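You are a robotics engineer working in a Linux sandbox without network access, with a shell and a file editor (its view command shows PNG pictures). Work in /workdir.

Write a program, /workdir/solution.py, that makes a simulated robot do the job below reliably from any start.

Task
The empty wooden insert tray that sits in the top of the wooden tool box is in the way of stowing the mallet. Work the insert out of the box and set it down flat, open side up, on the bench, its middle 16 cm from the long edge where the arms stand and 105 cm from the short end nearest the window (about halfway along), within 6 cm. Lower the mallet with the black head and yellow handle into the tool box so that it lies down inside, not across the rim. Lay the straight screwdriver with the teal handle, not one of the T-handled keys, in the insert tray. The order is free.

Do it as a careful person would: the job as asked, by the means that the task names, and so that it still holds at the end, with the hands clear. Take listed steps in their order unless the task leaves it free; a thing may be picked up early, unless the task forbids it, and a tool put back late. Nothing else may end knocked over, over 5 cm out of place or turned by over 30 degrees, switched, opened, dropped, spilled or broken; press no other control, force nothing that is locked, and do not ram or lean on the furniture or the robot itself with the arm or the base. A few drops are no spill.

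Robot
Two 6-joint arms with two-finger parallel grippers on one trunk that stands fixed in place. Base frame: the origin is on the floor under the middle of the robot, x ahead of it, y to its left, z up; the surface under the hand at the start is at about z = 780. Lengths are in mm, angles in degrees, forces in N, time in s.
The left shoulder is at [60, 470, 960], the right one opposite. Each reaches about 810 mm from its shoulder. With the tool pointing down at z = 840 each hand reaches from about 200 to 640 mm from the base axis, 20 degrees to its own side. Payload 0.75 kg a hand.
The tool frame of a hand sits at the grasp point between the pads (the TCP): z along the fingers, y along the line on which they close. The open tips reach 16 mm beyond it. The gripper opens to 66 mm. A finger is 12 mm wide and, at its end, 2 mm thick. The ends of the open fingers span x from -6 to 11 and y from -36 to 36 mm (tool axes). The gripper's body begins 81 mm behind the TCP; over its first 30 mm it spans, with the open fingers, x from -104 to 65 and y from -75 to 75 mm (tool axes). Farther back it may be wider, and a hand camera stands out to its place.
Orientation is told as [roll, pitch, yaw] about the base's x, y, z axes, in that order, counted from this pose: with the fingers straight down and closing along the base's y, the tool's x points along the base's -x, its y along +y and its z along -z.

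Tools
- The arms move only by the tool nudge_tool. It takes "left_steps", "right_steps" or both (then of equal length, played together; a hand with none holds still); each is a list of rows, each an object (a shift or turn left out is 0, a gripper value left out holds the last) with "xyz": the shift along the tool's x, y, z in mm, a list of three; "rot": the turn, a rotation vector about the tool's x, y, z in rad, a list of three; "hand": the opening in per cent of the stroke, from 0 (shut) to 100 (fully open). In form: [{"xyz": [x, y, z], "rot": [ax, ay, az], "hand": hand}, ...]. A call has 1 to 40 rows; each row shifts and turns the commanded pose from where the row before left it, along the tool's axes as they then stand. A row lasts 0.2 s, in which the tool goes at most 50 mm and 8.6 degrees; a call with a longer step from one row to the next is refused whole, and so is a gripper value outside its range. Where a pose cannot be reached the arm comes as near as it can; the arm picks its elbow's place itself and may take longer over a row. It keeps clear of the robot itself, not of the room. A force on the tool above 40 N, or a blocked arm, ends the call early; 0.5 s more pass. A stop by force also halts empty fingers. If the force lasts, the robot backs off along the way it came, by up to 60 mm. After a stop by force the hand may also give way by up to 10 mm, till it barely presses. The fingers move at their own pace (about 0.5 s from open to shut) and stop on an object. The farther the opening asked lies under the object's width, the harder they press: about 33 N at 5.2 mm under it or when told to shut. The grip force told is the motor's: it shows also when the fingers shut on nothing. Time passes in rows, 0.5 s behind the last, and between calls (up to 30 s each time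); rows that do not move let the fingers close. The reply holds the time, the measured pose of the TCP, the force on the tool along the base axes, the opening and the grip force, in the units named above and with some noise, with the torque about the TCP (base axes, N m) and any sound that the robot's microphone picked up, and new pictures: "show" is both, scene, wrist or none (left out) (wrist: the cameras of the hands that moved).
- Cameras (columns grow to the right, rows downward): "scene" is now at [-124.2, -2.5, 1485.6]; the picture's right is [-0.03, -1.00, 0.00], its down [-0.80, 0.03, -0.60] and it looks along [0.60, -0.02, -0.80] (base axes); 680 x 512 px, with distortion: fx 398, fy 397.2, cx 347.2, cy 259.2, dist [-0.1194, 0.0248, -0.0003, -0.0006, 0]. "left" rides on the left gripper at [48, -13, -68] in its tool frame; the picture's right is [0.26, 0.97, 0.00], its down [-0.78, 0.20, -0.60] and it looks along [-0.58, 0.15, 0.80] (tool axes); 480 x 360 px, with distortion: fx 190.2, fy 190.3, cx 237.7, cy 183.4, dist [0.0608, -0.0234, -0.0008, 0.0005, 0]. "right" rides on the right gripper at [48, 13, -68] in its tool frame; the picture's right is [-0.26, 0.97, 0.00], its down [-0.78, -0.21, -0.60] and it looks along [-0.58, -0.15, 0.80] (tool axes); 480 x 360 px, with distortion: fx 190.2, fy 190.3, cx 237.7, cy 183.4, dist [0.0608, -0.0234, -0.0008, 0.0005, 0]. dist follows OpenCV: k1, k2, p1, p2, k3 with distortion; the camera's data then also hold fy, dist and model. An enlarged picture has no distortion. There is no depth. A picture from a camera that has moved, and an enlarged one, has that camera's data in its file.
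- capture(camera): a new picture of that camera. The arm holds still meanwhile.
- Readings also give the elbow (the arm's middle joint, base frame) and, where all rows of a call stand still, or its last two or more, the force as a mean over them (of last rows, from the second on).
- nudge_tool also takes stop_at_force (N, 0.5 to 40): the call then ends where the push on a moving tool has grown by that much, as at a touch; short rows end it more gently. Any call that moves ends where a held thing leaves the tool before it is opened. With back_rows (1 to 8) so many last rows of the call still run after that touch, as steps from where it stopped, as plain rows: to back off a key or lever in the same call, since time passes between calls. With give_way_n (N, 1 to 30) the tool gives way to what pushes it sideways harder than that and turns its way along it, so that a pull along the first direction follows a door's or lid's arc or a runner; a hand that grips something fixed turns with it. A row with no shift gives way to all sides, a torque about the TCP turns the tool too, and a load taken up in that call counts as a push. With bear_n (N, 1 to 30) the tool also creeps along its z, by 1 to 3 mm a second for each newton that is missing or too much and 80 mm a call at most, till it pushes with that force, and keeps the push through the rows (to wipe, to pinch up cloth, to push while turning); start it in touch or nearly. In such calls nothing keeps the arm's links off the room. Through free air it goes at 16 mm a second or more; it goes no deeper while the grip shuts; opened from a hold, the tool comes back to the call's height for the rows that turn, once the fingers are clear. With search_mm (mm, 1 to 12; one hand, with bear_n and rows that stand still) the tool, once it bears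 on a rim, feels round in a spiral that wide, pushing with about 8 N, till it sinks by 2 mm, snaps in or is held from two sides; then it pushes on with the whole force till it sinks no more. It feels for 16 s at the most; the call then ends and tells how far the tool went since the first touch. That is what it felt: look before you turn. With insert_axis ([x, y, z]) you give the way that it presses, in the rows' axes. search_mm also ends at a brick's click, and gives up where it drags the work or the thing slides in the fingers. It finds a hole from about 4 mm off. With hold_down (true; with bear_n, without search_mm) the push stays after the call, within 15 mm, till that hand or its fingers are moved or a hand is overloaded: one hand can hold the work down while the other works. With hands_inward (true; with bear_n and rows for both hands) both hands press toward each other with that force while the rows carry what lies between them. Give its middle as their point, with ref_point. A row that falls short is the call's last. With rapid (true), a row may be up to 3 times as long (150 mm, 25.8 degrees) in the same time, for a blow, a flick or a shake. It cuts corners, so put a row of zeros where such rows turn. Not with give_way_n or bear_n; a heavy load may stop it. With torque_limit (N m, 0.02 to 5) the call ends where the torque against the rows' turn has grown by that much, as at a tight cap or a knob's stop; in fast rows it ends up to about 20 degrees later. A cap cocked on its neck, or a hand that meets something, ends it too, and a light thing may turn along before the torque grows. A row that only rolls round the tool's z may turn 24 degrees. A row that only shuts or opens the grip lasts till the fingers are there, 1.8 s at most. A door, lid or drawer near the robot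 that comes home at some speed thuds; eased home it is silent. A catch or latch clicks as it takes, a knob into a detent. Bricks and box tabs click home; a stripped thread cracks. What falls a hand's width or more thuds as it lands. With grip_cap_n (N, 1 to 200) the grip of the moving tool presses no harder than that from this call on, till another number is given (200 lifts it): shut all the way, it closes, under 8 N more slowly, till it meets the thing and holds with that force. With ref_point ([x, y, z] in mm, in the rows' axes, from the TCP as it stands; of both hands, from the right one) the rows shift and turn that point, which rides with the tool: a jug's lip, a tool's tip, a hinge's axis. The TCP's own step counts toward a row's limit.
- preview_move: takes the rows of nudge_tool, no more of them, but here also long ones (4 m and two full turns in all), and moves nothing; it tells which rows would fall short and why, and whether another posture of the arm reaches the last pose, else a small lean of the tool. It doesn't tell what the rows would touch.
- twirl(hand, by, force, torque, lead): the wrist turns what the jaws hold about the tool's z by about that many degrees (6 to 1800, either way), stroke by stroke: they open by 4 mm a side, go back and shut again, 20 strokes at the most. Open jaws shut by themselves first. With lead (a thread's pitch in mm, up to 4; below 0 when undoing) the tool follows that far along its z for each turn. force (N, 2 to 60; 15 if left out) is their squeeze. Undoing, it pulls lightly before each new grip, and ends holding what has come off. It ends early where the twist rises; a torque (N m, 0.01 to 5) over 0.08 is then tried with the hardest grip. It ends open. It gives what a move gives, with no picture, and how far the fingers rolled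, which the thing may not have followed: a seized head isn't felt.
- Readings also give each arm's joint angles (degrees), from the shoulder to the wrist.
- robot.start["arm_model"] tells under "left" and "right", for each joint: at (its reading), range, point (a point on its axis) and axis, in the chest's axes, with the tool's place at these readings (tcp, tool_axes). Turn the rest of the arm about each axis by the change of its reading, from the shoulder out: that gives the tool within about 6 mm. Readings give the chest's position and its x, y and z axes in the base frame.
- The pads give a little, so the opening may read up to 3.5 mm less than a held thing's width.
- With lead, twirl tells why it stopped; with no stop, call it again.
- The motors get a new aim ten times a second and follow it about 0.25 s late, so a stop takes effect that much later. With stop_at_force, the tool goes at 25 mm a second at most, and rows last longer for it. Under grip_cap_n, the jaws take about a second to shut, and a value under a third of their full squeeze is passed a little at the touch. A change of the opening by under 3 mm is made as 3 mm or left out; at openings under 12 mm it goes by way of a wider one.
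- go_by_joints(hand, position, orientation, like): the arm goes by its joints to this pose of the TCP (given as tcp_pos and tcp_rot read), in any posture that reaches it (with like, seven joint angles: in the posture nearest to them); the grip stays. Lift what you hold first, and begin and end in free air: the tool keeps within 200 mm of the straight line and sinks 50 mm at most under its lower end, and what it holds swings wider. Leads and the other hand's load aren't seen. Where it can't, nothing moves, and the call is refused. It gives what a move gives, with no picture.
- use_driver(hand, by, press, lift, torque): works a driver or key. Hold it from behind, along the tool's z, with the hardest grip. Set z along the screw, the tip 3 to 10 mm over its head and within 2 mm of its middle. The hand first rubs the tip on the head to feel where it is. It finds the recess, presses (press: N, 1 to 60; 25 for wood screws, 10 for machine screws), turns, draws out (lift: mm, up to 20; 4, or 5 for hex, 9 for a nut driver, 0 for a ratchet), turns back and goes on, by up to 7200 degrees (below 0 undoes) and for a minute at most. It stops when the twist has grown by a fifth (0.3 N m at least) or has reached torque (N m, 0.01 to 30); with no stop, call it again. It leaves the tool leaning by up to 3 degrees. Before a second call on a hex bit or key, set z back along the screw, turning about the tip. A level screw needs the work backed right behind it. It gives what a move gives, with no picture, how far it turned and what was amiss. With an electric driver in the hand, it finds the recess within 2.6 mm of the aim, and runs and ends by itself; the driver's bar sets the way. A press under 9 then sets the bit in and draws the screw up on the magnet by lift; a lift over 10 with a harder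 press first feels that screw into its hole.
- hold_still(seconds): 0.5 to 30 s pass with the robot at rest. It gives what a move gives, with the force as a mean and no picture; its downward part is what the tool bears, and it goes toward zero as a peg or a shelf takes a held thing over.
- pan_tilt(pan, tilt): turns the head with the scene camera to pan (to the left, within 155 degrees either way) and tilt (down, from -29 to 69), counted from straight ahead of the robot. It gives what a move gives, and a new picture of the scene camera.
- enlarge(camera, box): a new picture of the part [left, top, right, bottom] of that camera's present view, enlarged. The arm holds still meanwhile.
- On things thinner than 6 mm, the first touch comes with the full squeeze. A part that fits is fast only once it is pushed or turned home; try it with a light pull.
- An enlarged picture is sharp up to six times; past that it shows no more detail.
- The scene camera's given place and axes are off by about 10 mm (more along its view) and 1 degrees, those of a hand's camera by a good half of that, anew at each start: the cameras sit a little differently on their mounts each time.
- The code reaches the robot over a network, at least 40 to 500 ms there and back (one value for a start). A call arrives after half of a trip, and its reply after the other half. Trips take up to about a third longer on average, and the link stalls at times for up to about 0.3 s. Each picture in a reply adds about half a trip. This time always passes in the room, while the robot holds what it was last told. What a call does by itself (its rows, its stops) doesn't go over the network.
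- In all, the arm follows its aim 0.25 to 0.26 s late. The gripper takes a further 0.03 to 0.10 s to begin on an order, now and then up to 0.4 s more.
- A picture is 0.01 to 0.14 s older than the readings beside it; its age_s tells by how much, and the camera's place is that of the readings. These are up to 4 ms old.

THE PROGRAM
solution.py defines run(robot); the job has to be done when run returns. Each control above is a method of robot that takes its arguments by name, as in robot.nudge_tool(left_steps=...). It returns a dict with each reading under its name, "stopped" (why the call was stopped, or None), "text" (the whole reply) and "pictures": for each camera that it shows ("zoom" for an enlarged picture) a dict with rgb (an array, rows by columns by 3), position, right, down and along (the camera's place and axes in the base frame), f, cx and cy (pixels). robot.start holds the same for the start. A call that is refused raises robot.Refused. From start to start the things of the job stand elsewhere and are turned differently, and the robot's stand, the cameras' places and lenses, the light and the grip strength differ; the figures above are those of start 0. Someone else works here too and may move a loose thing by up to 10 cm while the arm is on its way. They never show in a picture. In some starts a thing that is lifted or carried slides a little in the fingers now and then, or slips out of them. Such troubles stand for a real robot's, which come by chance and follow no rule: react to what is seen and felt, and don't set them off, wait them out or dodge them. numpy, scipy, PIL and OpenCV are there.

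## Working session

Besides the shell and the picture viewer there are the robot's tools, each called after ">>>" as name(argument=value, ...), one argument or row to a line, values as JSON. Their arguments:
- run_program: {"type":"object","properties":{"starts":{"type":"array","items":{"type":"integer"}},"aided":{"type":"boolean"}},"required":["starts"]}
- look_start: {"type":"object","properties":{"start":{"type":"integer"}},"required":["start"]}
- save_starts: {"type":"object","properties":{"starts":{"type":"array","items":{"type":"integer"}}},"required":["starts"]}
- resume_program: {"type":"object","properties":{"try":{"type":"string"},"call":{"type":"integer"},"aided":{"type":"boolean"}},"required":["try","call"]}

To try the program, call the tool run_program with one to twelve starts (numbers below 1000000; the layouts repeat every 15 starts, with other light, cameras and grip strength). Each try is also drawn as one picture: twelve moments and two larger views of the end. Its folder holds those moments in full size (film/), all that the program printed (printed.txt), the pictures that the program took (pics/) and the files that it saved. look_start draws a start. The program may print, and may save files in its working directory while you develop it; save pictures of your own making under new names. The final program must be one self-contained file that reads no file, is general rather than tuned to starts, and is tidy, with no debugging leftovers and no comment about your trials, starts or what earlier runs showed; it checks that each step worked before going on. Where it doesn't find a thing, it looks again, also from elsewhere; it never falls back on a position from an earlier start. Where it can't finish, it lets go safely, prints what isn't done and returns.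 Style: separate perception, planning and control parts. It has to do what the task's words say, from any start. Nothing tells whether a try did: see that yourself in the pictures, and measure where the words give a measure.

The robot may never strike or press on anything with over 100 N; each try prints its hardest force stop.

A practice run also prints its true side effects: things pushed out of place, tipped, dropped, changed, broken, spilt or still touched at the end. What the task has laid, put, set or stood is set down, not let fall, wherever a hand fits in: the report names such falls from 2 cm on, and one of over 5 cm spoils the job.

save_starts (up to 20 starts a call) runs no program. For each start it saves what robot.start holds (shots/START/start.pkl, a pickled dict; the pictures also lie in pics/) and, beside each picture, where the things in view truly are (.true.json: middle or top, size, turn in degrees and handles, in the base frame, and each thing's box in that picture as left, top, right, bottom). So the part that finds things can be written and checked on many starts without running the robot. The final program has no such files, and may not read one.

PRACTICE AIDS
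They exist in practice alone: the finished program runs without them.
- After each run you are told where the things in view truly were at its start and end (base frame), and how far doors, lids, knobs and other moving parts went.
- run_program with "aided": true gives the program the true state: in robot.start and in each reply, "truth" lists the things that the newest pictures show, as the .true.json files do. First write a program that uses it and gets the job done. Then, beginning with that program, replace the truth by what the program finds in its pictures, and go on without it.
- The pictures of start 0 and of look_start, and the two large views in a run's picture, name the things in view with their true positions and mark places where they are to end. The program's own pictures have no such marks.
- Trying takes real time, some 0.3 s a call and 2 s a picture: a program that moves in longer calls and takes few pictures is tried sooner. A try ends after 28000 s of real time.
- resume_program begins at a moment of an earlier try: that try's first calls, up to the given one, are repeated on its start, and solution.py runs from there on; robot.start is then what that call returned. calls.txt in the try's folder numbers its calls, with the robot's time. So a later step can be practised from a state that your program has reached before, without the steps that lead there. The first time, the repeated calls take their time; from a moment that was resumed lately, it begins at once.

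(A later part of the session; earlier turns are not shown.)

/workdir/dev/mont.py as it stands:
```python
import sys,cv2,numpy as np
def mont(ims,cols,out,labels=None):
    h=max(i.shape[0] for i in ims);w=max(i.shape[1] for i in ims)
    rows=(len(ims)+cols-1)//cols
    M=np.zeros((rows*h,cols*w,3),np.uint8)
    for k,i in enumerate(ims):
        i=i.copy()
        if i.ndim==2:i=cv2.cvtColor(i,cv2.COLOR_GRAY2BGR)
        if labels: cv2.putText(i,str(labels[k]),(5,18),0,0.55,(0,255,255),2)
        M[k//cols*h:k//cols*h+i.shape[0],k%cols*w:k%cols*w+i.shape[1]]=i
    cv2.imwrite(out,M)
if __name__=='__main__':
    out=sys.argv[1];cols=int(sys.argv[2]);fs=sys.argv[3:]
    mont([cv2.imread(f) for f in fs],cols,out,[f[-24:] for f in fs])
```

```bash
cd /workdir && cat src/34_tools.py src/36_observer.py
```

```text
# ----------------------------------------------------------------------------
# Perception: the mallet and the screwdriver
# ----------------------------------------------------------------------------

YELLOW, DARK, TEAL = range(3)


class Silhouette:
    """Spots along the outline of a thing made of painted rods, where its paint should stand out from what is beside it.

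    Each rod is (start, end, radius, paint, the ends that stand free).
    """

    def __init__(self, rods):
        rows = []
        for start, end, radius, paint, free_ends in rods:
            start, end = np.array(start, float), np.array(end, float)
            axis, count = unit(end - start), max(1, round(np.linalg.norm(end - start) / 12))
            for share, side, gap in itertools.product((np.arange(count) + 0.5) / count, (-1, 1), (0.25, 0.7)):
                rows.append((*(start + share * (end - start)), *axis, side * radius, 0, side, 0, gap * radius, paint))
            for (way, point), side, gap in itertools.product(((-1, start), (1, end)), (-0.4, 0.4), (0.3, 0.7, 1.3)):
                bulge = way * radius * (way in free_ends)
                rows.append((*point, *axis, side * radius, bulge, 0, way, gap * min(radius, 12), paint))
        rows = np.array(rows)
        self.centres, self.axes, self.paint = rows[:, :3], rows[:, 3:6], rows[:, 11].astype(int)
        self.side, self.bulge, self.out_side, self.out_along, self.gap = rows[:, 6:11].T[..., None]

    def contrasts(self, view, sight, positions, turns):
        """For each pose and spot, how well the paint stands out (-1 to 1), and whether the spot is in sight."""
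        turns = (view.pose.R.T @ turns).transpose(0, 2, 1)
        centres, axes = self.centres @ turns + view.pose.local(positions)[:, None], self.axes @ turns
        rays = unit(centres)
        across = np.cross(axes, rays)
        sine = np.linalg.norm(across, axis=-1, keepdims=True) + 1e-6
        across /= sine
        slant = np.minimum(np.sqrt(np.maximum(1 - sine ** 2, 0)) / sine, 1.5)
        edge = centres + self.side * across + self.bulge * slant * axes
        outward = (self.out_side * across + self.out_along * axes) * np.maximum(self.gap, 1.5 * centres[..., 2:] / view.focal[0])
        values, seen = [], True
        for q in (edge - outward, edge + outward):
            uv = view.pixels(q)
            seen = seen & view.within(sight, q, uv)
            values.append(view.sample(view.paints, uv)[:, np.arange(len(self.paint)), self.paint])
        step = values[0] - values[1]
        return step / (0.8 + np.abs(step)), seen

    def scores(self, sights, positions, turns):
        """From 0 to 1, how well the thing shows at each pose in some (view, sight) pairs."""
        total, count = 0.0, 0.25 * len(self.paint)
        for view, sight in sights:
            contrast, seen = self.contrasts(view, sight, positions, turns)
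            total, count = total + (contrast * seen).sum(axis=1), count + seen.sum(axis=1)
        return total / count

    def share_seen(self, sights, pose):
        return np.any([self.contrasts(*pair, pose.p[None], pose.R[None])[1] for pair in sights], axis=0).mean()

    def fit(self, sights, frame, offset, sigma, rounds=6, count=160):
        """Shifts and turns the frame along its own axes, by about sigma, till the thing at that offset shows best."""
        rng = np.random.default_rng(0)
        sigma = np.array(sigma, float)
        mean, spread = np.zeros(6), np.diag((sigma > 0) * 1.0)
        for _ in range(rounds):
            steps = mean + rng.normal(size=(count, 6)) @ spread.T * (sigma > 0)
            steps[0] = mean
            turns = frame.R @ Rotation.from_rotvec(np.radians((steps * sigma)[:, 3:])).as_matrix()
            scores = self.scores(sights, frame.apply((steps * sigma)[:, :3]) + turns @ offset.p, turns @ offset.R)
            best = steps[np.argsort(0.003 * (steps ** 2).sum(axis=1) - scores)[:count // 8]]
            mean, spread = best.mean(axis=0), 1.2 * np.linalg.cholesky(np.cov(best.T) + 1e-3 * np.eye(6))
        pose = frame @ Pose.small(mean * sigma) @ offset
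        return pose, float(self.scores(sights, pose.p[None], pose.R[None])[0])


def along_x(part, paint, free_ends=()):
    return (part[0], 0, 0), (part[1], 0, 0), part[2], paint, free_ends


class ToolFinder:
    """Finds a tool that lies level, starting from the spots that have the paint of its handle."""

    def __init__(self, rods, lying):
        self.whole, self.handle, self.lying = Silhouette(rods), Silhouette(rods[:1]), lying
        start, end, self.radius, self.paint, _ = rods[0]
        self.span = start[0], end[0]
        self.middle = Pose((np.mean(self.span), 0, 0))

    def seeds(self, view, sight, z, count=30):
        """Points on a level, a handle's width apart, that are richest in the handle's paint."""
        ticks = np.arange(-WORK_RADIUS - 150, WORK_RADIUS + 150, 3.0)
        points = np.dstack([*np.meshgrid(WORK_MIDDLE[0] + ticks, WORK_MIDDLE[1] + ticks), np.full((len(ticks),) * 2, z)])
        q = view.pose.local(points)
        uv = view.pixels(q)
        paint = np.tanh(0.4 * view.sample(view.paints, uv)[..., self.paint]) * view.within(sight, q, uv)
        rich = cv2.GaussianBlur(paint, (0, 0), self.radius / 6) - cv2.GaussianBlur(paint, (0, 0), self.radius / 1.2)
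        seeds = []
        while len(seeds) < count and rich.max() > 0.06:
            row, column = np.unravel_index(rich.argmax(), rich.shape)
            seeds.append(points[row, column])
            cv2.circle(rich, (int(column), int(row)), 11, 0.0, -1)
        return np.reshape(seeds, (-1, 3))

    def guesses(self, sights, floor):
        """Rough poses, the likeliest first."""
        level = self.lying(0, 0, 0, floor)
        seeds = np.concatenate([self.seeds(*pair, (level @ self.middle).p[2]) for pair in sights])
        yaws = np.arange(0, 180, 6.0)
        spins = np.array([turn(UP, yaw) @ level.R for yaw in yaws])
        options = []
        for seed in seeds:
            yaw = yaws[self.handle.scores(sights, seed - spins @ self.middle.p, spins).argmax()]
            poses = [self.lying(*(seed - direction(way) * along)[:2], way, floor)
                     for way in (yaw, yaw + 180) for along in np.arange(*self.span, 8.0)]
            scores = self.whole.scores(sights, np.array([p.p for p in poses]), np.array([p.R for p in poses]))
            options.append((scores.max(), poses[scores.argmax()]))
        return [pose for score, pose in sorted(options, key=lambda option: -option[0]) if score > 0.1]

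    def refit(self, sights, pose, floor, spread=6.0):
        pose = self.lying(*pose.p[:2], pose.yaw, floor)
        frame = Pose.flat(*(pose @ self.middle).p, pose.yaw)
        return self.whole.fit(sights, frame, frame.inverse() @ pose, (1.5 * spread, spread, 0, 0, 0, 0.7 * spread))

    def search(self, sights, floor, count):
        """Up to count different (pose, score) pairs, the best first."""
        found = []
        for guess in self.guesses(sights, floor):
            if len(found) < count and all((guess @ self.middle).gap(pose @ self.middle)[0] > 30 for pose, _ in found):
                found.append(self.refit(sights, guess, floor))
        return sorted(found, key=lambda fit: -fit[1])


MALLET_FINDER = ToolFinder([along_x(SHAFT, YELLOW), along_x(GRIP, DARK), along_x(CAP, YELLOW, (1,)),
                            ((0, -HEAD_HALF, 0), (0, HEAD_HALF, 0), HEAD_RADIUS, DARK, (-1, 1))], lying_mallet)
DRIVER_FINDER = ToolFinder([along_x(HANDLE, TEAL, (-1, 1))], lying_driver)


def blade_scores(view, sight, positions, turns):
    """From 0 to 1, how clearly a thin rod shows on each stretch of the blade and not past its tip; -1 where it is hidden."""
    line = np.outer(np.r_[np.linspace(BLADE[0] + 3, BLADE[1] - 10, 36), BLADE[1] + np.linspace(10, 28, 9)], (1, 0, 0))
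    q = view.pose.local(line @ turns.transpose(0, 2, 1) + positions[:, None])
    aside = unit(np.cross(q[:, -1:] - q[:, :1], q)) * np.maximum(BLADE[2] + 1.5, 2.0 * q[..., 2:] / view.focal[0])
    left, middle, right = (view.sample(view.shade, view.pixels(q + side * aside)).mean(axis=-1).reshape(-1, 5, 9)
                           for side in (-1, 0, 1))
    one, other = np.median(middle - left, axis=2), np.median(middle - right, axis=2)
    ridge = np.minimum(np.abs(one), np.abs(other)) * (one * other > 0)
    seen = view.within(sight, q, view.pixels(q)).reshape(-1, 5, 9).all(axis=2)
    weakest = np.maximum(np.where(seen, ridge, 1.0)[:, :4].min(axis=1) - (ridge * seen)[:, 4], 0)
    return np.where(seen[:, :4].sum(axis=1) >= 3, weakest / (weakest + 0.05), -1.0)


def with_blade(sights, handle):
    """The pose near a handle's at which handle and blade together show best, and the blade's score there."""
    poses = [handle @ Pose.flat(0, aside, 0, swing) for aside in np.arange(-4, 4.1, 1.0) for swing in np.arange(-20, 20.1, 0.8)]
    positions, turns = np.array([pose.p for pose in poses]), np.array([pose.R for pose in poses])
    blades = np.max([blade_scores(*pair, positions, turns) for pair in sights], axis=0)
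    best = np.argmax(DRIVER_FINDER.whole.scores(sights, positions, turns) + 0.5 * np.maximum(blades, 0))
    return poses[best], float(blades[best])


# ----------------------------------------------------------------------------
# Perception: keeping the scene and the cameras' errors up to date
# ----------------------------------------------------------------------------

HEAD_ERROR = (10, 10, 20, 1, 1, 1)
MOUNT_ERROR = (4, 4, 4, 0.5, 0.5, 0.5)
HAND_ERROR, HAND_DRIFT = (8, 8, 8, 3, 3, 3), (3, 3, 3, 1.5, 1.5, 1.5)
LYING_DRIFT = (6, 6, 0, 0, 0, 2)
CLEAR_MALLET, CLEAR_HANDLE, CLEAR_BLADE, FAINT_BLADE = 0.36, 0.36, 0.45, 0.15


class Observer:
    """Turns the robot's replies into views, and views into the poses of the things."""

    def __init__(self, models, scene):
        self.models, self.scene = models, scene
        self.head_error = Pose()

    def view(self, reply, camera):
        screens = list(STAND_BLOCKS)
        for side, model in self.models.items():
            screens += model.fingers(reply) + (model.links(reply) if side != camera else [])
        picture = reply["pictures"][camera]
        if camera == "scene":
            return View(picture, told_pose(picture) @ self.head_error, screens)
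        return View(picture, self.models[camera].tool(reply) @ self.models[camera].camera, screens)

    def enlarged(self, view, picture):
        """The view of an enlarged part of a view of the head's camera."""
        told = view.pose @ self.head_error.inverse()
        return View(picture, view.pose @ told.inverse() @ told_pose(picture), placed(view.screens, view.pose))

    def landmarks(self, view, held=()):
        """The edges of the box and the tray that show in a view."""
        blocks = self.scene.blocks() + list(held)
        return np.concatenate([visible_pieces(view, self.scene.poses[name].apply(pieces), Pose(), blocks)
                               for name, pieces in (("box", BOX_PIECES), ("tray", TRAY_PIECES)) if name in self.scene.poses])

    def calibrate_mount(self, side, replies):
        """Finds where a hand's camera sits by its pictures of the fingers."""
        model = self.models[side]
        measures = [(self.view(reply, side),
                     lambda x, p=edge_pieces(finger_edges(side, model.opening(reply)), 8): model.camera.led(Pose.small(x)).local(p))
                    for reply in replies]
        x, score, _ = fit_edges(measures, MOUNT_ERROR, 300)
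        if score > GOOD_FIT:
            model.camera = model.camera.led(Pose.small(x))

    def calibrate_hand(self, side, reply, sigma=HAND_DRIFT, held=()):
        """Finds where a hand truly is by what its camera sees of the box and the tray; tells whether it could."""
        model, view = self.models[side], self.view(reply, side)
        tool, pieces = model.tool(reply), self.landmarks(view, held)
        if len(pieces) < 12:
            return False
        x, score, _ = fit_edges([(view, lambda x: (tool @ Pose.small(x) @ model.camera).local(pieces))], sigma, 400)
        if score > GOOD_FIT:
            model.correct(reply, tool @ Pose.small(x))
        return score > GOOD_FIT

    def calibrate_head(self, reply, box_sigma):
        """Fits the error of the head's camera along with the box's pose; returns how well the edges fit."""
        view, box = self.view(reply, "scene"), self.scene.poses["box"]
        pieces = box.local(self.landmarks(view))
        if len(pieces) < 30:
            return 0.0

        def moved(x):
            return box @ Pose.flat(x[6], x[7], 0, x[8])

        x, score, _ = fit_edges([(view, lambda x: (view.pose @ Pose.small(x)).local(moved(x).apply(pieces)))],
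                                (*HEAD_ERROR, *box_sigma), 400)
        self.head_error = self.head_error @ Pose.small(x)
        self.move_box(moved(x))
        return score

    def calibrate(self, reply, start):
        """Finds the box in a reply's head picture, and by it the errors of that camera and of the hands."""
        trials = []
        for guess in box_guesses([self.view(reply, "scene")]):
            self.head_error, self.scene.poses = Pose(), {"box": guess}
            trials.append((self.calibrate_head(reply, (15, 15, 2)), self.head_error, self.scene.poses))
        score, self.head_error, self.scene.poses = max(trials, key=lambda trial: trial[0])
        if score < 0.45:
            self.head_error, self.scene.poses = Pose(), {}
            return False
        self.locate_tray([self.view(reply, "scene")])
        self.calibrate_head(reply, (5, 5, 0.5))
        offsets = [self.models[side].offset for side in SIDES if self.calibrate_hand(side, start, HAND_ERROR)]
        if offsets:
            shift = np.sum(offsets, axis=0) / (len(offsets) + 0.2) * [1, 1, 0]
            self.move_box(self.scene.poses["box"].shifted(-shift))
            self.calibrate_head(reply, (0.1, 0.1, 0.5))
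            for model in self.models.values():
                model.offset = np.zeros(3)
                self.calibrate_hand(model.side, start, HAND_DRIFT)
        return True

    def move_box(self, box):
        """Gives the box a new pose; what lies in it goes along."""
        motion = box @ self.scene.poses["box"].inverse()
        inside = [name for name, pose in self.scene.poses.items() if self.scene.holds("box", pose.p)]
        for name in inside:
            self.scene.poses[name] = motion @ self.scene.poses[name]

    def locate(self, name, views, held=()):
        """Brings a thing's pose up to date; tells whether it was seen. Held blocks may hide parts of it."""
        method = {"box": self.locate_box, "tray": self.locate_tray, "mallet": self.locate_mallet,
                  "screwdriver": self.locate_screwdriver}[name]
        return method(views, list(held))

    def locate_box(self, views, held=()):
        def fit(guess, sigma):
            self.move_box(guess)
            return fit_case(views, BOX_PIECES, BOX_BLOCKS, self.scene.blocks("box") + list(held), guess, sigma)

        known = self.scene.poses["box"]
        box = best_fit([fit(known, LYING_DRIFT)], 0.62) or best_fit(
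            [fit(guess, (12, 12, 0, 0, 0, 2)) for guess in [known] + box_guesses(views)], 0.5)
        self.move_box(box or known)
        return box is not None

    def locate_tray(self, views, held=()):
        others = self.scene.blocks("tray") + list(held)

        def fit(guesses, sigma=LYING_DRIFT, least=GOOD_FIT):
            return best_fit([fit_case(views, TRAY_PIECES, TRAY_BLOCKS, others, guess, sigma) for guess in guesses if guess], least)

        tray = None
        if "tray" in self.scene.poses and not self.scene.tray_seated:
            tray = fit([self.scene.poses["tray"]])
        tray = (tray or fit([find_seated_tray(views, self.scene.poses["box"])], (1, 3, 0, 0, 0, 0.4), 0.45)
                or fit(tray_guesses(views, others)))
        if tray:
            self.scene.poses["tray"] = tray
        return tray is not None

    def sights(self, name, views, held=()):
        blocks = [block.grown(1.5) for block in self.scene.blocks(name) + list(held)]
        return [(view, view.sight(blocks)) for view in views]

    def candidates(self, finder, name, sights, count):
        """Poses that a tool may have, each on the floor under it, with their scores."""
        rough = [self.scene.poses[name]] if name in self.scene.poses else []
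        floors = [BENCH_Z] + ([self.scene.poses["tray"].p[2] + TRAY_WALL] if self.scene.tray_seated else [])
        for floor in floors:
            rough += [pose for pose, _ in finder.search(sights, floor, count)]
        return [finder.refit(sights, pose, self.scene.floor_under((pose @ finder.middle).p), 4.0) for pose in rough]

    def locate_mallet(self, views, held=()):
        fits = self.candidates(MALLET_FINDER, "mallet", self.sights("mallet", views, held), 2)
        mallet = best_fit(fits, CLEAR_MALLET)
        if mallet:
            self.scene.poses["mallet"] = mallet
        return mallet is not None

    def teal_handles(self, views, held=()):
        """The poses of the different teal handles in sight, the clearest first, and the sights they were found in."""
        sights, handles = self.sights("screwdriver", views, held), []
        for pose, score in sorted(self.candidates(DRIVER_FINDER, "screwdriver", sights, 4), key=lambda fit: -fit[1]):
            if score > CLEAR_HANDLE and all(pose.gap(other)[0] > 25 for other in handles):
                handles.append(pose)
        return handles, sights

    def locate_screwdriver(self, views, held=()):
        """A screwdriver is told from the keys by the blade that goes on in line with its handle."""
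        handles, sights = self.teal_handles(views, held)
        known = self.scene.poses.get("screwdriver")
        options = []
        for handle, way in itertools.product(handles, (0, 180)):
            pose, blade = with_blade(sights, handle @ Pose.flat(0, 0, 0, way))
            as_known = known is not None and pose.gap(known)[0] < 22 and pose.gap(known)[1] < 25
            if as_known and not 0 <= blade < FAINT_BLADE:
                options.append((pose, max(blade, CLEAR_BLADE) + 0.1))
            elif DRIVER_FINDER.whole.share_seen(sights, pose) > 0.4:
                options.append((pose, blade))
        driver = best_fit(options, CLEAR_BLADE)
        if driver:
            self.scene.poses["screwdriver"] = driver
        return driver is not None

    def held_pose(self, name, views, tool, held):
        """Where a held thing is in the tool frame, starting from where it is thought to be; None if it doesn't show."""
        if name == "tray":
            pose, score = fit_case(views, TRAY_PIECES, TRAY_BLOCKS, self.scene.blocks(name), tool @ held, (6, 4, 6, 3, 4, 1.5), 300)
            return tool.inverse() @ pose if score and score > 0.45 else None
        finder, least = (MALLET_FINDER, CLEAR_MALLET) if name == "mallet" else (DRIVER_FINDER, CLEAR_HANDLE)
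        sights = self.sights(name, views)
        grip = Pose(tool.p, (tool @ held).R)
        pose = best_fit([finder.whole.fit(sights, grip, grip.inverse() @ tool @ held, np.array([8, 1.5, 3, 3, 4, 1.5]) * wide, 9)
                         for wide in (1, 3)], 0.7 * least)
        return pose and tool.inverse() @ pose
```

```bash
cd /workdir && cat dev/debug.py dev/viewlog.py dev/lib.py dev/t8.py; cat runs/012_start1/printed.txt | tail -70
```

```text
# ---- development only
import pickle, time as _time, functools, traceback
np.set_printoptions(precision=1, suppress=True, linewidth=200)
_LOG = []
_TRUTH = {}
def _desc(tool):
    z = tool.R[:, 2]
    return f"{tool.p} x{heading(tool.R[:,0]):.0f} t{np.degrees(np.arccos(np.clip(-z[2],-1,1))):.0f}>{heading(-z):.0f}"
def _true(name):
    t = _TRUTH.get({'box': 'wooden tool box', 'tray': 'tool tray', 'mallet': 'rubber mallet', 'screwdriver': 'teal screwdriver'}[name])
    if not t: return None
    c = np.array(t['centre'], float)
    if name == 'box': return c - (7, 0, 89), t['yaw'] + 90, t['tilt']
    if name == 'tray': return c - (0, 0, 14), t['yaw'] + 90, t['tilt']
    if name == 'mallet': return c + direction(t['yaw']) * 130.5, t['yaw'] + 180, t['tilt']
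    return c - direction(t['yaw']) * 42.5, t['yaw'], t['tilt']
def _err(name, pose):
    t = _true(name)
    return '' if t is None else f" ERR {pose.p - t[0]} {wrap(pose.yaw - t[1]):.1f} truetilt {t[2]}"
def _wrap(cls, name, after):
    f = getattr(cls, name)
    @functools.wraps(f)
    def g(self, *a, **k):
        t0 = _time.process_time(); r = f(self, *a, **k); dt = _time.process_time() - t0
        m = after(self, r, *a, **k)
        if m: print(f"[{len(_LOG)}] {m}" + (f" ({dt:.0f}s)" if dt > 2 else ''))
        return r
    setattr(cls, name, g)
def _call(self, r, control, **k):
    _LOG.append((control, k, r))
    for t in r.get('truth', []) or []:
        if 'centre' in t: _TRUTH[t['name']] = t
    if r.get('stopped'): return 'STOP ' + r['stopped'][:110]
_wrap(Link, 'call', _call)
def _armstate(a, t): 
    return f"{a.side[0]} {_desc(t)} off {a.tool.p - t.p} {a.tool.gap(t)[1]:.1f} lead {a.aim.p - a.read.p} F {np.round(a.link.reply[a.side + '_force'])} w {a.opening}"
_wrap(Arm, 'move', lambda s, r, poses, *a, **k: f"move{len(poses)} " + _armstate(s, poses[-1]))
_wrap(Arm, 'feel', lambda s, r, t, *a, **k: f"feel {r:.1f} " + _armstate(s, t))
_wrap(Arm, 'set_jaws', lambda s, r, o: f"jaws {o} -> {s.opening}" if o == 0 else None)
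_wrap(Observer, 'locate', lambda s, r, name, v, *a: f"locate {name} {r} " + (f"{s.scene.poses[name].p} {s.scene.poses[name].yaw:.1f}" + _err(name, s.scene.poses[name]) if name in s.scene.poses else '') if name != 'box' or not r or len(_LOG) < 18 else None)
_wrap(Observer, 'calibrate_hand', lambda s, r, side, *a, **k: f"hand {side[0]} {r} {s.models[side].offset} {Pose(R=s.models[side].twist).six()[3:]}")
_wrap(Observer, 'calibrate', lambda s, r, *a: f"calibrate {r} {s.head_error.six()}")
_wrap(Observer, 'held_pose', lambda s, r, name, v, tool, held: f"held {name} " + ('None' if r is None else f"{(held.inverse() @ r).six()} tilt {(tool @ r).tilt:.1f}" + _err(name, tool @ r)))
_wrap(Planner, 'best_pick', lambda s, r, name, picks, *a, **k: f"pick {s.model.side[0]} {picks.__name__} {r[1]:.2f} {_desc(r[0].tool)}" if r[0] else None)
_wrap(Planner, 'viewpoint', lambda s, r, *a: f"viewpoint {s.model.side[0]} {r[1]:.0f}")
_wrap(Job, 'survey', lambda s, r: f"bench {s.scene.bench} goal {s.scene.tray_goal}")
_VIEWS = []
def _snap(self, name):
    f = getattr(Observer, name)
    def g(self, thing, views, *a):
        _VIEWS.append((len(_LOG), name, thing, [dict(rgb=v.rgb, pose=(v.pose.p, v.pose.R), focal=v.focal, centre=v.centre, dist=v.dist, screens=[(b.low, b.high, b.frame.p, b.frame.R) for b in v.screens]) for v in views],
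                       {k: (p.p, p.R) for k, p in self.scene.poses.items()}, [(x.p, x.R) if isinstance(x, Pose) else [(b.low, b.high, b.frame.p, b.frame.R) for b in x] for x in a], {k: _true(k) for k in SHAPES}))
        return f(self, thing, views, *a)
    setattr(Observer, name, g)
_snap(None, 'locate'); _snap(None, 'held_pose')
_run = run
def run(robot):
    _LOG.clear(); _VIEWS.clear(); _TRUTH.clear()
    try: _run(robot)
    except Exception: traceback.print_exc(file=__import__('sys').stdout)
    finally: pickle.dump(dict(start=robot.start, log=_LOG, views=_VIEWS), open('log.pkl', 'wb'))
from lib import *
def load_view(d):
    v=View(dict(rgb=d['rgb'],f=d['focal'][0],fy=d['focal'][1],cx=d['centre'][0],cy=d['centre'][1],dist=d['dist']),Pose(*d['pose']))
    v.screens=[Block(a,b,Pose(p,R)) for a,b,p,R in d['screens']];return v
def load_scene(P):
    s=Scene();s.poses={k:Pose(*p) for k,p in P.items()};return s
def entries(run):
    L=pickle.load(open(f'/workdir/runs/{run}/log.pkl','rb'));return L,L['views']
import glob,pickle,sys,json
sys.path.insert(0,'/workdir/dev')
from mont import mont
_src=''.join(open(f).read() for f in sorted(glob.glob('/workdir/src/*.py')))
open('/tmp/all_src.py','w').write(_src)
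exec(compile(_src,'/tmp/all_src.py','exec'))
np.set_printoptions(precision=1,suppress=True,linewidth=200)
def bgr(a): return np.ascontiguousarray(a[...,::-1])
def draw(view,sets,scale=1,gain=1.0):
    im=cv2.resize(bgr(np.clip(view.rgb*gain,0,255).astype(np.uint8)),None,fx=scale,fy=scale,interpolation=cv2.INTER_CUBIC)
    for pts,col in sets:
        for u,v in (view.project(np.reshape(pts,(-1,3)))+0.5)*scale-0.5:
            if abs(u)<5000 and abs(v)<5000: cv2.circle(im,(int(round(u)),int(round(v))),0 if scale<2 else 1,col,-1)
    return im
def truth_of(things,T=None):
    T={} if T is None else T
    for t in things:
        if 'centre' in t or t['name']=='stone workbench':T[t['name']]=t
    return T
def shot_truth(i):
    T={}
    for c in ['scene','left','right']: truth_of(json.load(open(f'/workdir/shots/{i}/pics/000_{c}.true.json'))['things'],T)
    return T
def true_scene(T):
    s=Scene();b=T['wooden tool box'];t=T['tool tray']
    s.poses['box']=Pose.flat(*b['centre'][:2],780,b['yaw']+90)@Pose((-7,0,0));s.poses['tray']=Pose.flat(*t['centre'][:2],t['centre'][2]-14,t['yaw']+90)
    if 'rubber mallet' in T:
        m=T['rubber mallet'];c=np.array(m['centre'])+direction(m['yaw'])*130.5;s.poses['mallet']=lying_mallet(c[0],c[1],m['yaw']+180,m['foot_top_z'][0])
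    if 'teal screwdriver' in T:
        m=T['teal screwdriver'];c=np.array(m['centre'])-direction(m['yaw'])*42.5;s.poses['screwdriver']=lying_driver(c[0],c[1],m['yaw'],m['foot_top_z'][0])
    w=T['stone workbench']['top'];s.bench=Pose.flat(w[0]-610,w[1]-1060,780,0)
    return s
def desc(tool):
    z=tool.R[:,2];return f"{tool.p} xyaw {heading(tool.R[:,0]):.0f} tilt {np.degrees(np.arccos(-z[2])):.0f} to {heading(-z):.0f}"
def observer(start,scene=None): return Observer({h:ArmModel(start,h) for h in SIDES},scene or Scene())
def raw_view(rep,start,c): return observer(start).view(rep,c)
def true_view(rep,start,c,s):
    v=raw_view(rep,start,c);org=read_pose(rep,c) if c!='scene' else v.pose;rel=org.inverse()@v.pose
    pieces=np.concatenate([s.poses['box'].apply(BOX_PIECES),s.poses['tray'].apply(TRAY_PIECES)])
    vis=visible_pieces(v,pieces,Pose(),placed(BOX_BLOCKS,s.poses['box'])+placed(TRAY_BLOCKS,s.poses['tray']))
    if len(vis)<15: return None
    x,sc,cov=fit_edges([(v,lambda x:(org@Pose.small(x)@rel).local(vis))],[8,8,8,3,3,3] if c!='scene' else [10,10,20,1,1,1],400)
    v.pose=org@Pose.small(x)@rel;v.x=x
    return v if sc>.55 else None
from lib import *
import time
for i in (map(int,sys.argv[1:]) if len(sys.argv)>1 else range(15)):
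    st=pickle.load(open(f'shots/{i}/start.pkl','rb'));s=true_scene(shot_truth(i))
    steps=[('tray','right',tray_pulls,None),('tray','left',tray_picks,tray_places),('mallet','right',mallet_picks,mallet_places),('screwdriver','left',driver_picks,driver_places)]
    while steps:
        name,h,picks,places=steps.pop(0)
        t0=time.time();M=ArmModel(st,h);P=Planner(M,s);park=leaning_tool(M.shoulder+(240,50*np.sign(M.shoulder[1]),190),180)
        pick,price=P.best_pick(name,picks,places)
        if pick is None:
            print(i,name,'NONE',round(time.time()-t0,1))
            if picks is mallet_picks and not getattr(s,'again',0): s.again=1;steps[:0]=[(name,h,far_mallet_picks,mallet_rests),(name,h,picks,places)]
            continue
        r1=P.route(park,pick.ready,66)
        if places is None:
            print(i,'pull',f'{price:.2f}',desc(pick.tool),r1 and len(r1));s.poses[name]=s.poses[name].shifted(pick.shift);continue
        place,pp=P.best_place(name,pick.held,places);pe=P.pick_ease(name,pick,-9);g=pick.held.inverse()
        r2=P.route(pick.carried,place.above@g,20,name,pick.held);s.poses[name]=place.rest;r3=P.route(place.above@g,park,40)
        print(i,name[:4],f'{price:.2f} pe {pe:.2f} le {1+place.cost-pp:.2f}',desc(pick.tool),'->',desc(place.rest@g),(place.rest.p-s.tray_goal)[:2] if name=='tray' else f'c{place.cost:.2f}',[r and len(r) for r in(r1,r2,r3)],round(time.time()-t0,1))
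[90] STOP stopped in row 1 (right hand): the force on the tool passed its limit at 40 N (the readings are from after the
Going on with the mallet: the right arm stopped: stopped in row 1 (right hand): the force on the tool passed its limit at 40 N (the readings are from after the stop); the commanded pose is now the measured one.
[91] move1 r [ 672.  -311.4  844.1] x-140 t17>-140 off [ 0.9  0.2 -6.7] 0.7 lead [ 3.3  0.7 22.7] F [15.  4. -8.] w 20.3
[92] hand r False [ 0.9 -1.5  1.7] [ 0.5 -0.2 -0.5]
[92] held mallet [-13.4  -2.1 -24.8   1.5 -15.5   5.6] tilt 12.1 ERR [  8.3   2.9 -31.9] 5.7 truetilt 13
[93] STOP stopped in row 2 (right hand): the force on the tool passed its limit at 40 N (the readings are from after the
Going on with the mallet: the right arm stopped: stopped in row 2 (right hand): the force on the tool passed its limit at 40 N (the readings are from after the stop); the commanded pose is now the measured one.
[94] hand r False [ 0.9 -1.5  1.7] [ 0.5 -0.2 -0.5]
[94] held mallet [ 0.5 -0.6 -0.5  1.3 -0.7  0.2] tilt 12.1 ERR [  8.7   2.5 -30.5] 5.5 truetilt 13
[95] STOP stopped in row 4 (right hand): the force on the tool passed its limit at 40 N (the readings are from after the
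Going on with the mallet: the right arm stopped: stopped in row 4 (right hand): the force on the tool passed its limit at 40 N (the readings are from after the stop); the commanded pose is now the measured one.
[96] hand r False [ 0.9 -1.5  1.7] [ 0.5 -0.2 -0.5]
[96] held mallet [-1.3  0.4 -0.9  0.3 -0.2 -0.1] tilt 10.7 ERR [  6.8  -0.2 -26.5] 6.0 truetilt 10
[97] STOP stopped in row 4 (right hand): the force on the tool passed its limit at 40 N (the readings are from after the
Going on with the mallet: the right arm stopped: stopped in row 4 (right hand): the force on the tool passed its limit at 40 N (the readings are from after the stop); the commanded pose is now the measured one.
[98] hand r False [ 0.9 -1.5  1.7] [ 0.5 -0.2 -0.5]
[98] held mallet [-0.3  0.  -0.   0.3 -0.1  0. ] tilt 9.6 ERR [  5.8  -0.7 -21. ] 6.0 truetilt 7
[99] STOP stopped in row 4 (right hand): the force on the tool passed its limit at 40 N (the readings are from after the
Going on with the mallet: the right arm stopped: stopped in row 4 (right hand): the force on the tool passed its limit at 40 N (the readings are from after the stop); the commanded pose is now the measured one.
[100] hand r False [ 0.9 -1.5  1.7] [ 0.5 -0.2 -0.5]
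[100] held mallet [ 1.6  0.2  3.2  2.1  1.1 -0.4] tilt 10.6 ERR [  5.3   0.8 -11.4] 5.3 truetilt 4
[101] STOP stopped in row 4 (right hand): the force on the tool passed its limit at 40 N (the readings are from after the
Going on with the mallet: the right arm stopped: stopped in row 4 (right hand): the force on the tool passed its limit at 40 N (the readings are from after the stop); the commanded pose is now the measured one.
[102] hand r False [ 0.9 -1.5  1.7] [ 0.5 -0.2 -0.5]
[102] held mallet [-0.1  0.1  0.1  1.2  0.2  0. ] tilt 12.6 ERR [ 5.2 -1.  -6.2] 5.9 truetilt 3
[104] STOP stopped in row 3 (right hand): the force on the tool changed by as much as was asked; the commanded pose now l
[106] feel 24.8 r [ 605.9 -329.1  780. ] x-144 t7>-96 off [ 2.3  0.8 24.8] 0.7 lead [-10.1  -2.1 -32.8] F [-14.  -2.  14.] w 20.1
[108] move1 r [ 608.2 -328.3 1008. ] x-144 t8>-99 off [-3.  -1.9 -5. ] 1.4 lead [ -0.    1.2 -22.7] F [-29.  -6.  -9.] w 45.2
Trying again: the mallet could not be set down in its place.
[109] move2 r [ 299.9 -519.9 1150.2] x180 t0>-180 off [ -4.8   3.8 -11.3] 1.0 lead [ 2.6 -2.8  0.2] F [ 4.  0. -5.] w 45.2
[110] locate tray True [383.1 325.7 780. ] 0.1 ERR [-8.9  4.7  0. ] 0.1 truetilt 0
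[110] locate mallet True [ 542.5 -363.4  809. ] 36.2 ERR [-0.9 10.3  0. ] 0.2 truetilt 0
[112] locate screwdriver True [578.1 251.3 789. ] 91.0 ERR [-10.7   4.8   0. ] 0.0 truetilt 0
Traceback (most recent call last):
  File "solution.py", line 1939, in run
    try: _run(robot)
         ~~~~^^^^^^^
  File "solution.py", line 1876, in run
    left = Job(robot).work()
  File "solution.py", line 1866, in work
    if not any(self.attend_to(name) for name in self.undone()):
           ~~~^^^^^^^^^^^^^^^^^^^^^^^^^^^^^^^^^^^^^^^^^^^^^^^^
  File "solution.py", line 1866, in <genexpr>
    if not any(self.attend_to(name) for name in self.undone()):
               ~~~~~~~~~~~~~~^^^^^^
  File "solution.py", line 1853, in attend_to
    return {"tray": self.move_tray, "mallet": self.move_mallet, "screwdriver": self.move_screwdriver}[name]()
           ~~~~~~~~~~~~~~~~~~~~~~~~~~~~~~~~~~~~~~~~~~~~~~~~~~~~~~~~~~~~~~~~~~~~~~~~~~~~~~~~~~~~~~~~~~~~~~~~^^
  File "solution.py", line 1838, in move_mallet
    if self.transfer("mallet", mallet_picks, mallet_places, FAIR_PRICE):
       ~~~~~~~~~~~~~^^^^^^^^^^^^^^^^^^^^^^^^^^^^^^^^^^^^^^^^^^^^^^^^^^^
  File "solution.py", line 1787, in transfer
    choice = self.choose(name, picks, places, most)
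  File "solution.py", line 1674, in choose
    options = [(*planner.best_pick(name, picks, places), side) for side, planner in self.planners.items()]
                 ~~~~~~~~~~~~~~~~~^^^^^^^^^^^^^^^^^^^^^
  File "solution.py", line 1904, in g
    t0 = _time.process_time(); r = f(self, *a, **k); dt = _time.process_time() - t0
                                   ~^^^^^^^^^^^^^^^
  File "solution.py", line 1382, in best_pick
    place, extra = self.best_place(name, pick.held, places, limit - price) if places else (True, 0.0)
                   ~~~~~~~~~~~~~~~^^^^^^^^^^^^^^^^^^^^^^^^^^^^^^^^^^^^^^^^
  File "solution.py", line 1359, in best_place
    ease = rooms[key].ease([place.above @ grip, place.rest @ grip], wanted)
  File "solution.py", line 1105, in ease
    track = Track(poses)
  File "solution.py", line 1050, in __init__
    shares = np.arange(1, count + 1)[:, None] / count
             ~~~~~~~~~^^^^^^^^^^^^^^
numpy._core._exceptions._ArrayMemoryError: Unable to allocate 1.33 TiB for an array with shape (182699303423,) and data type int64
```

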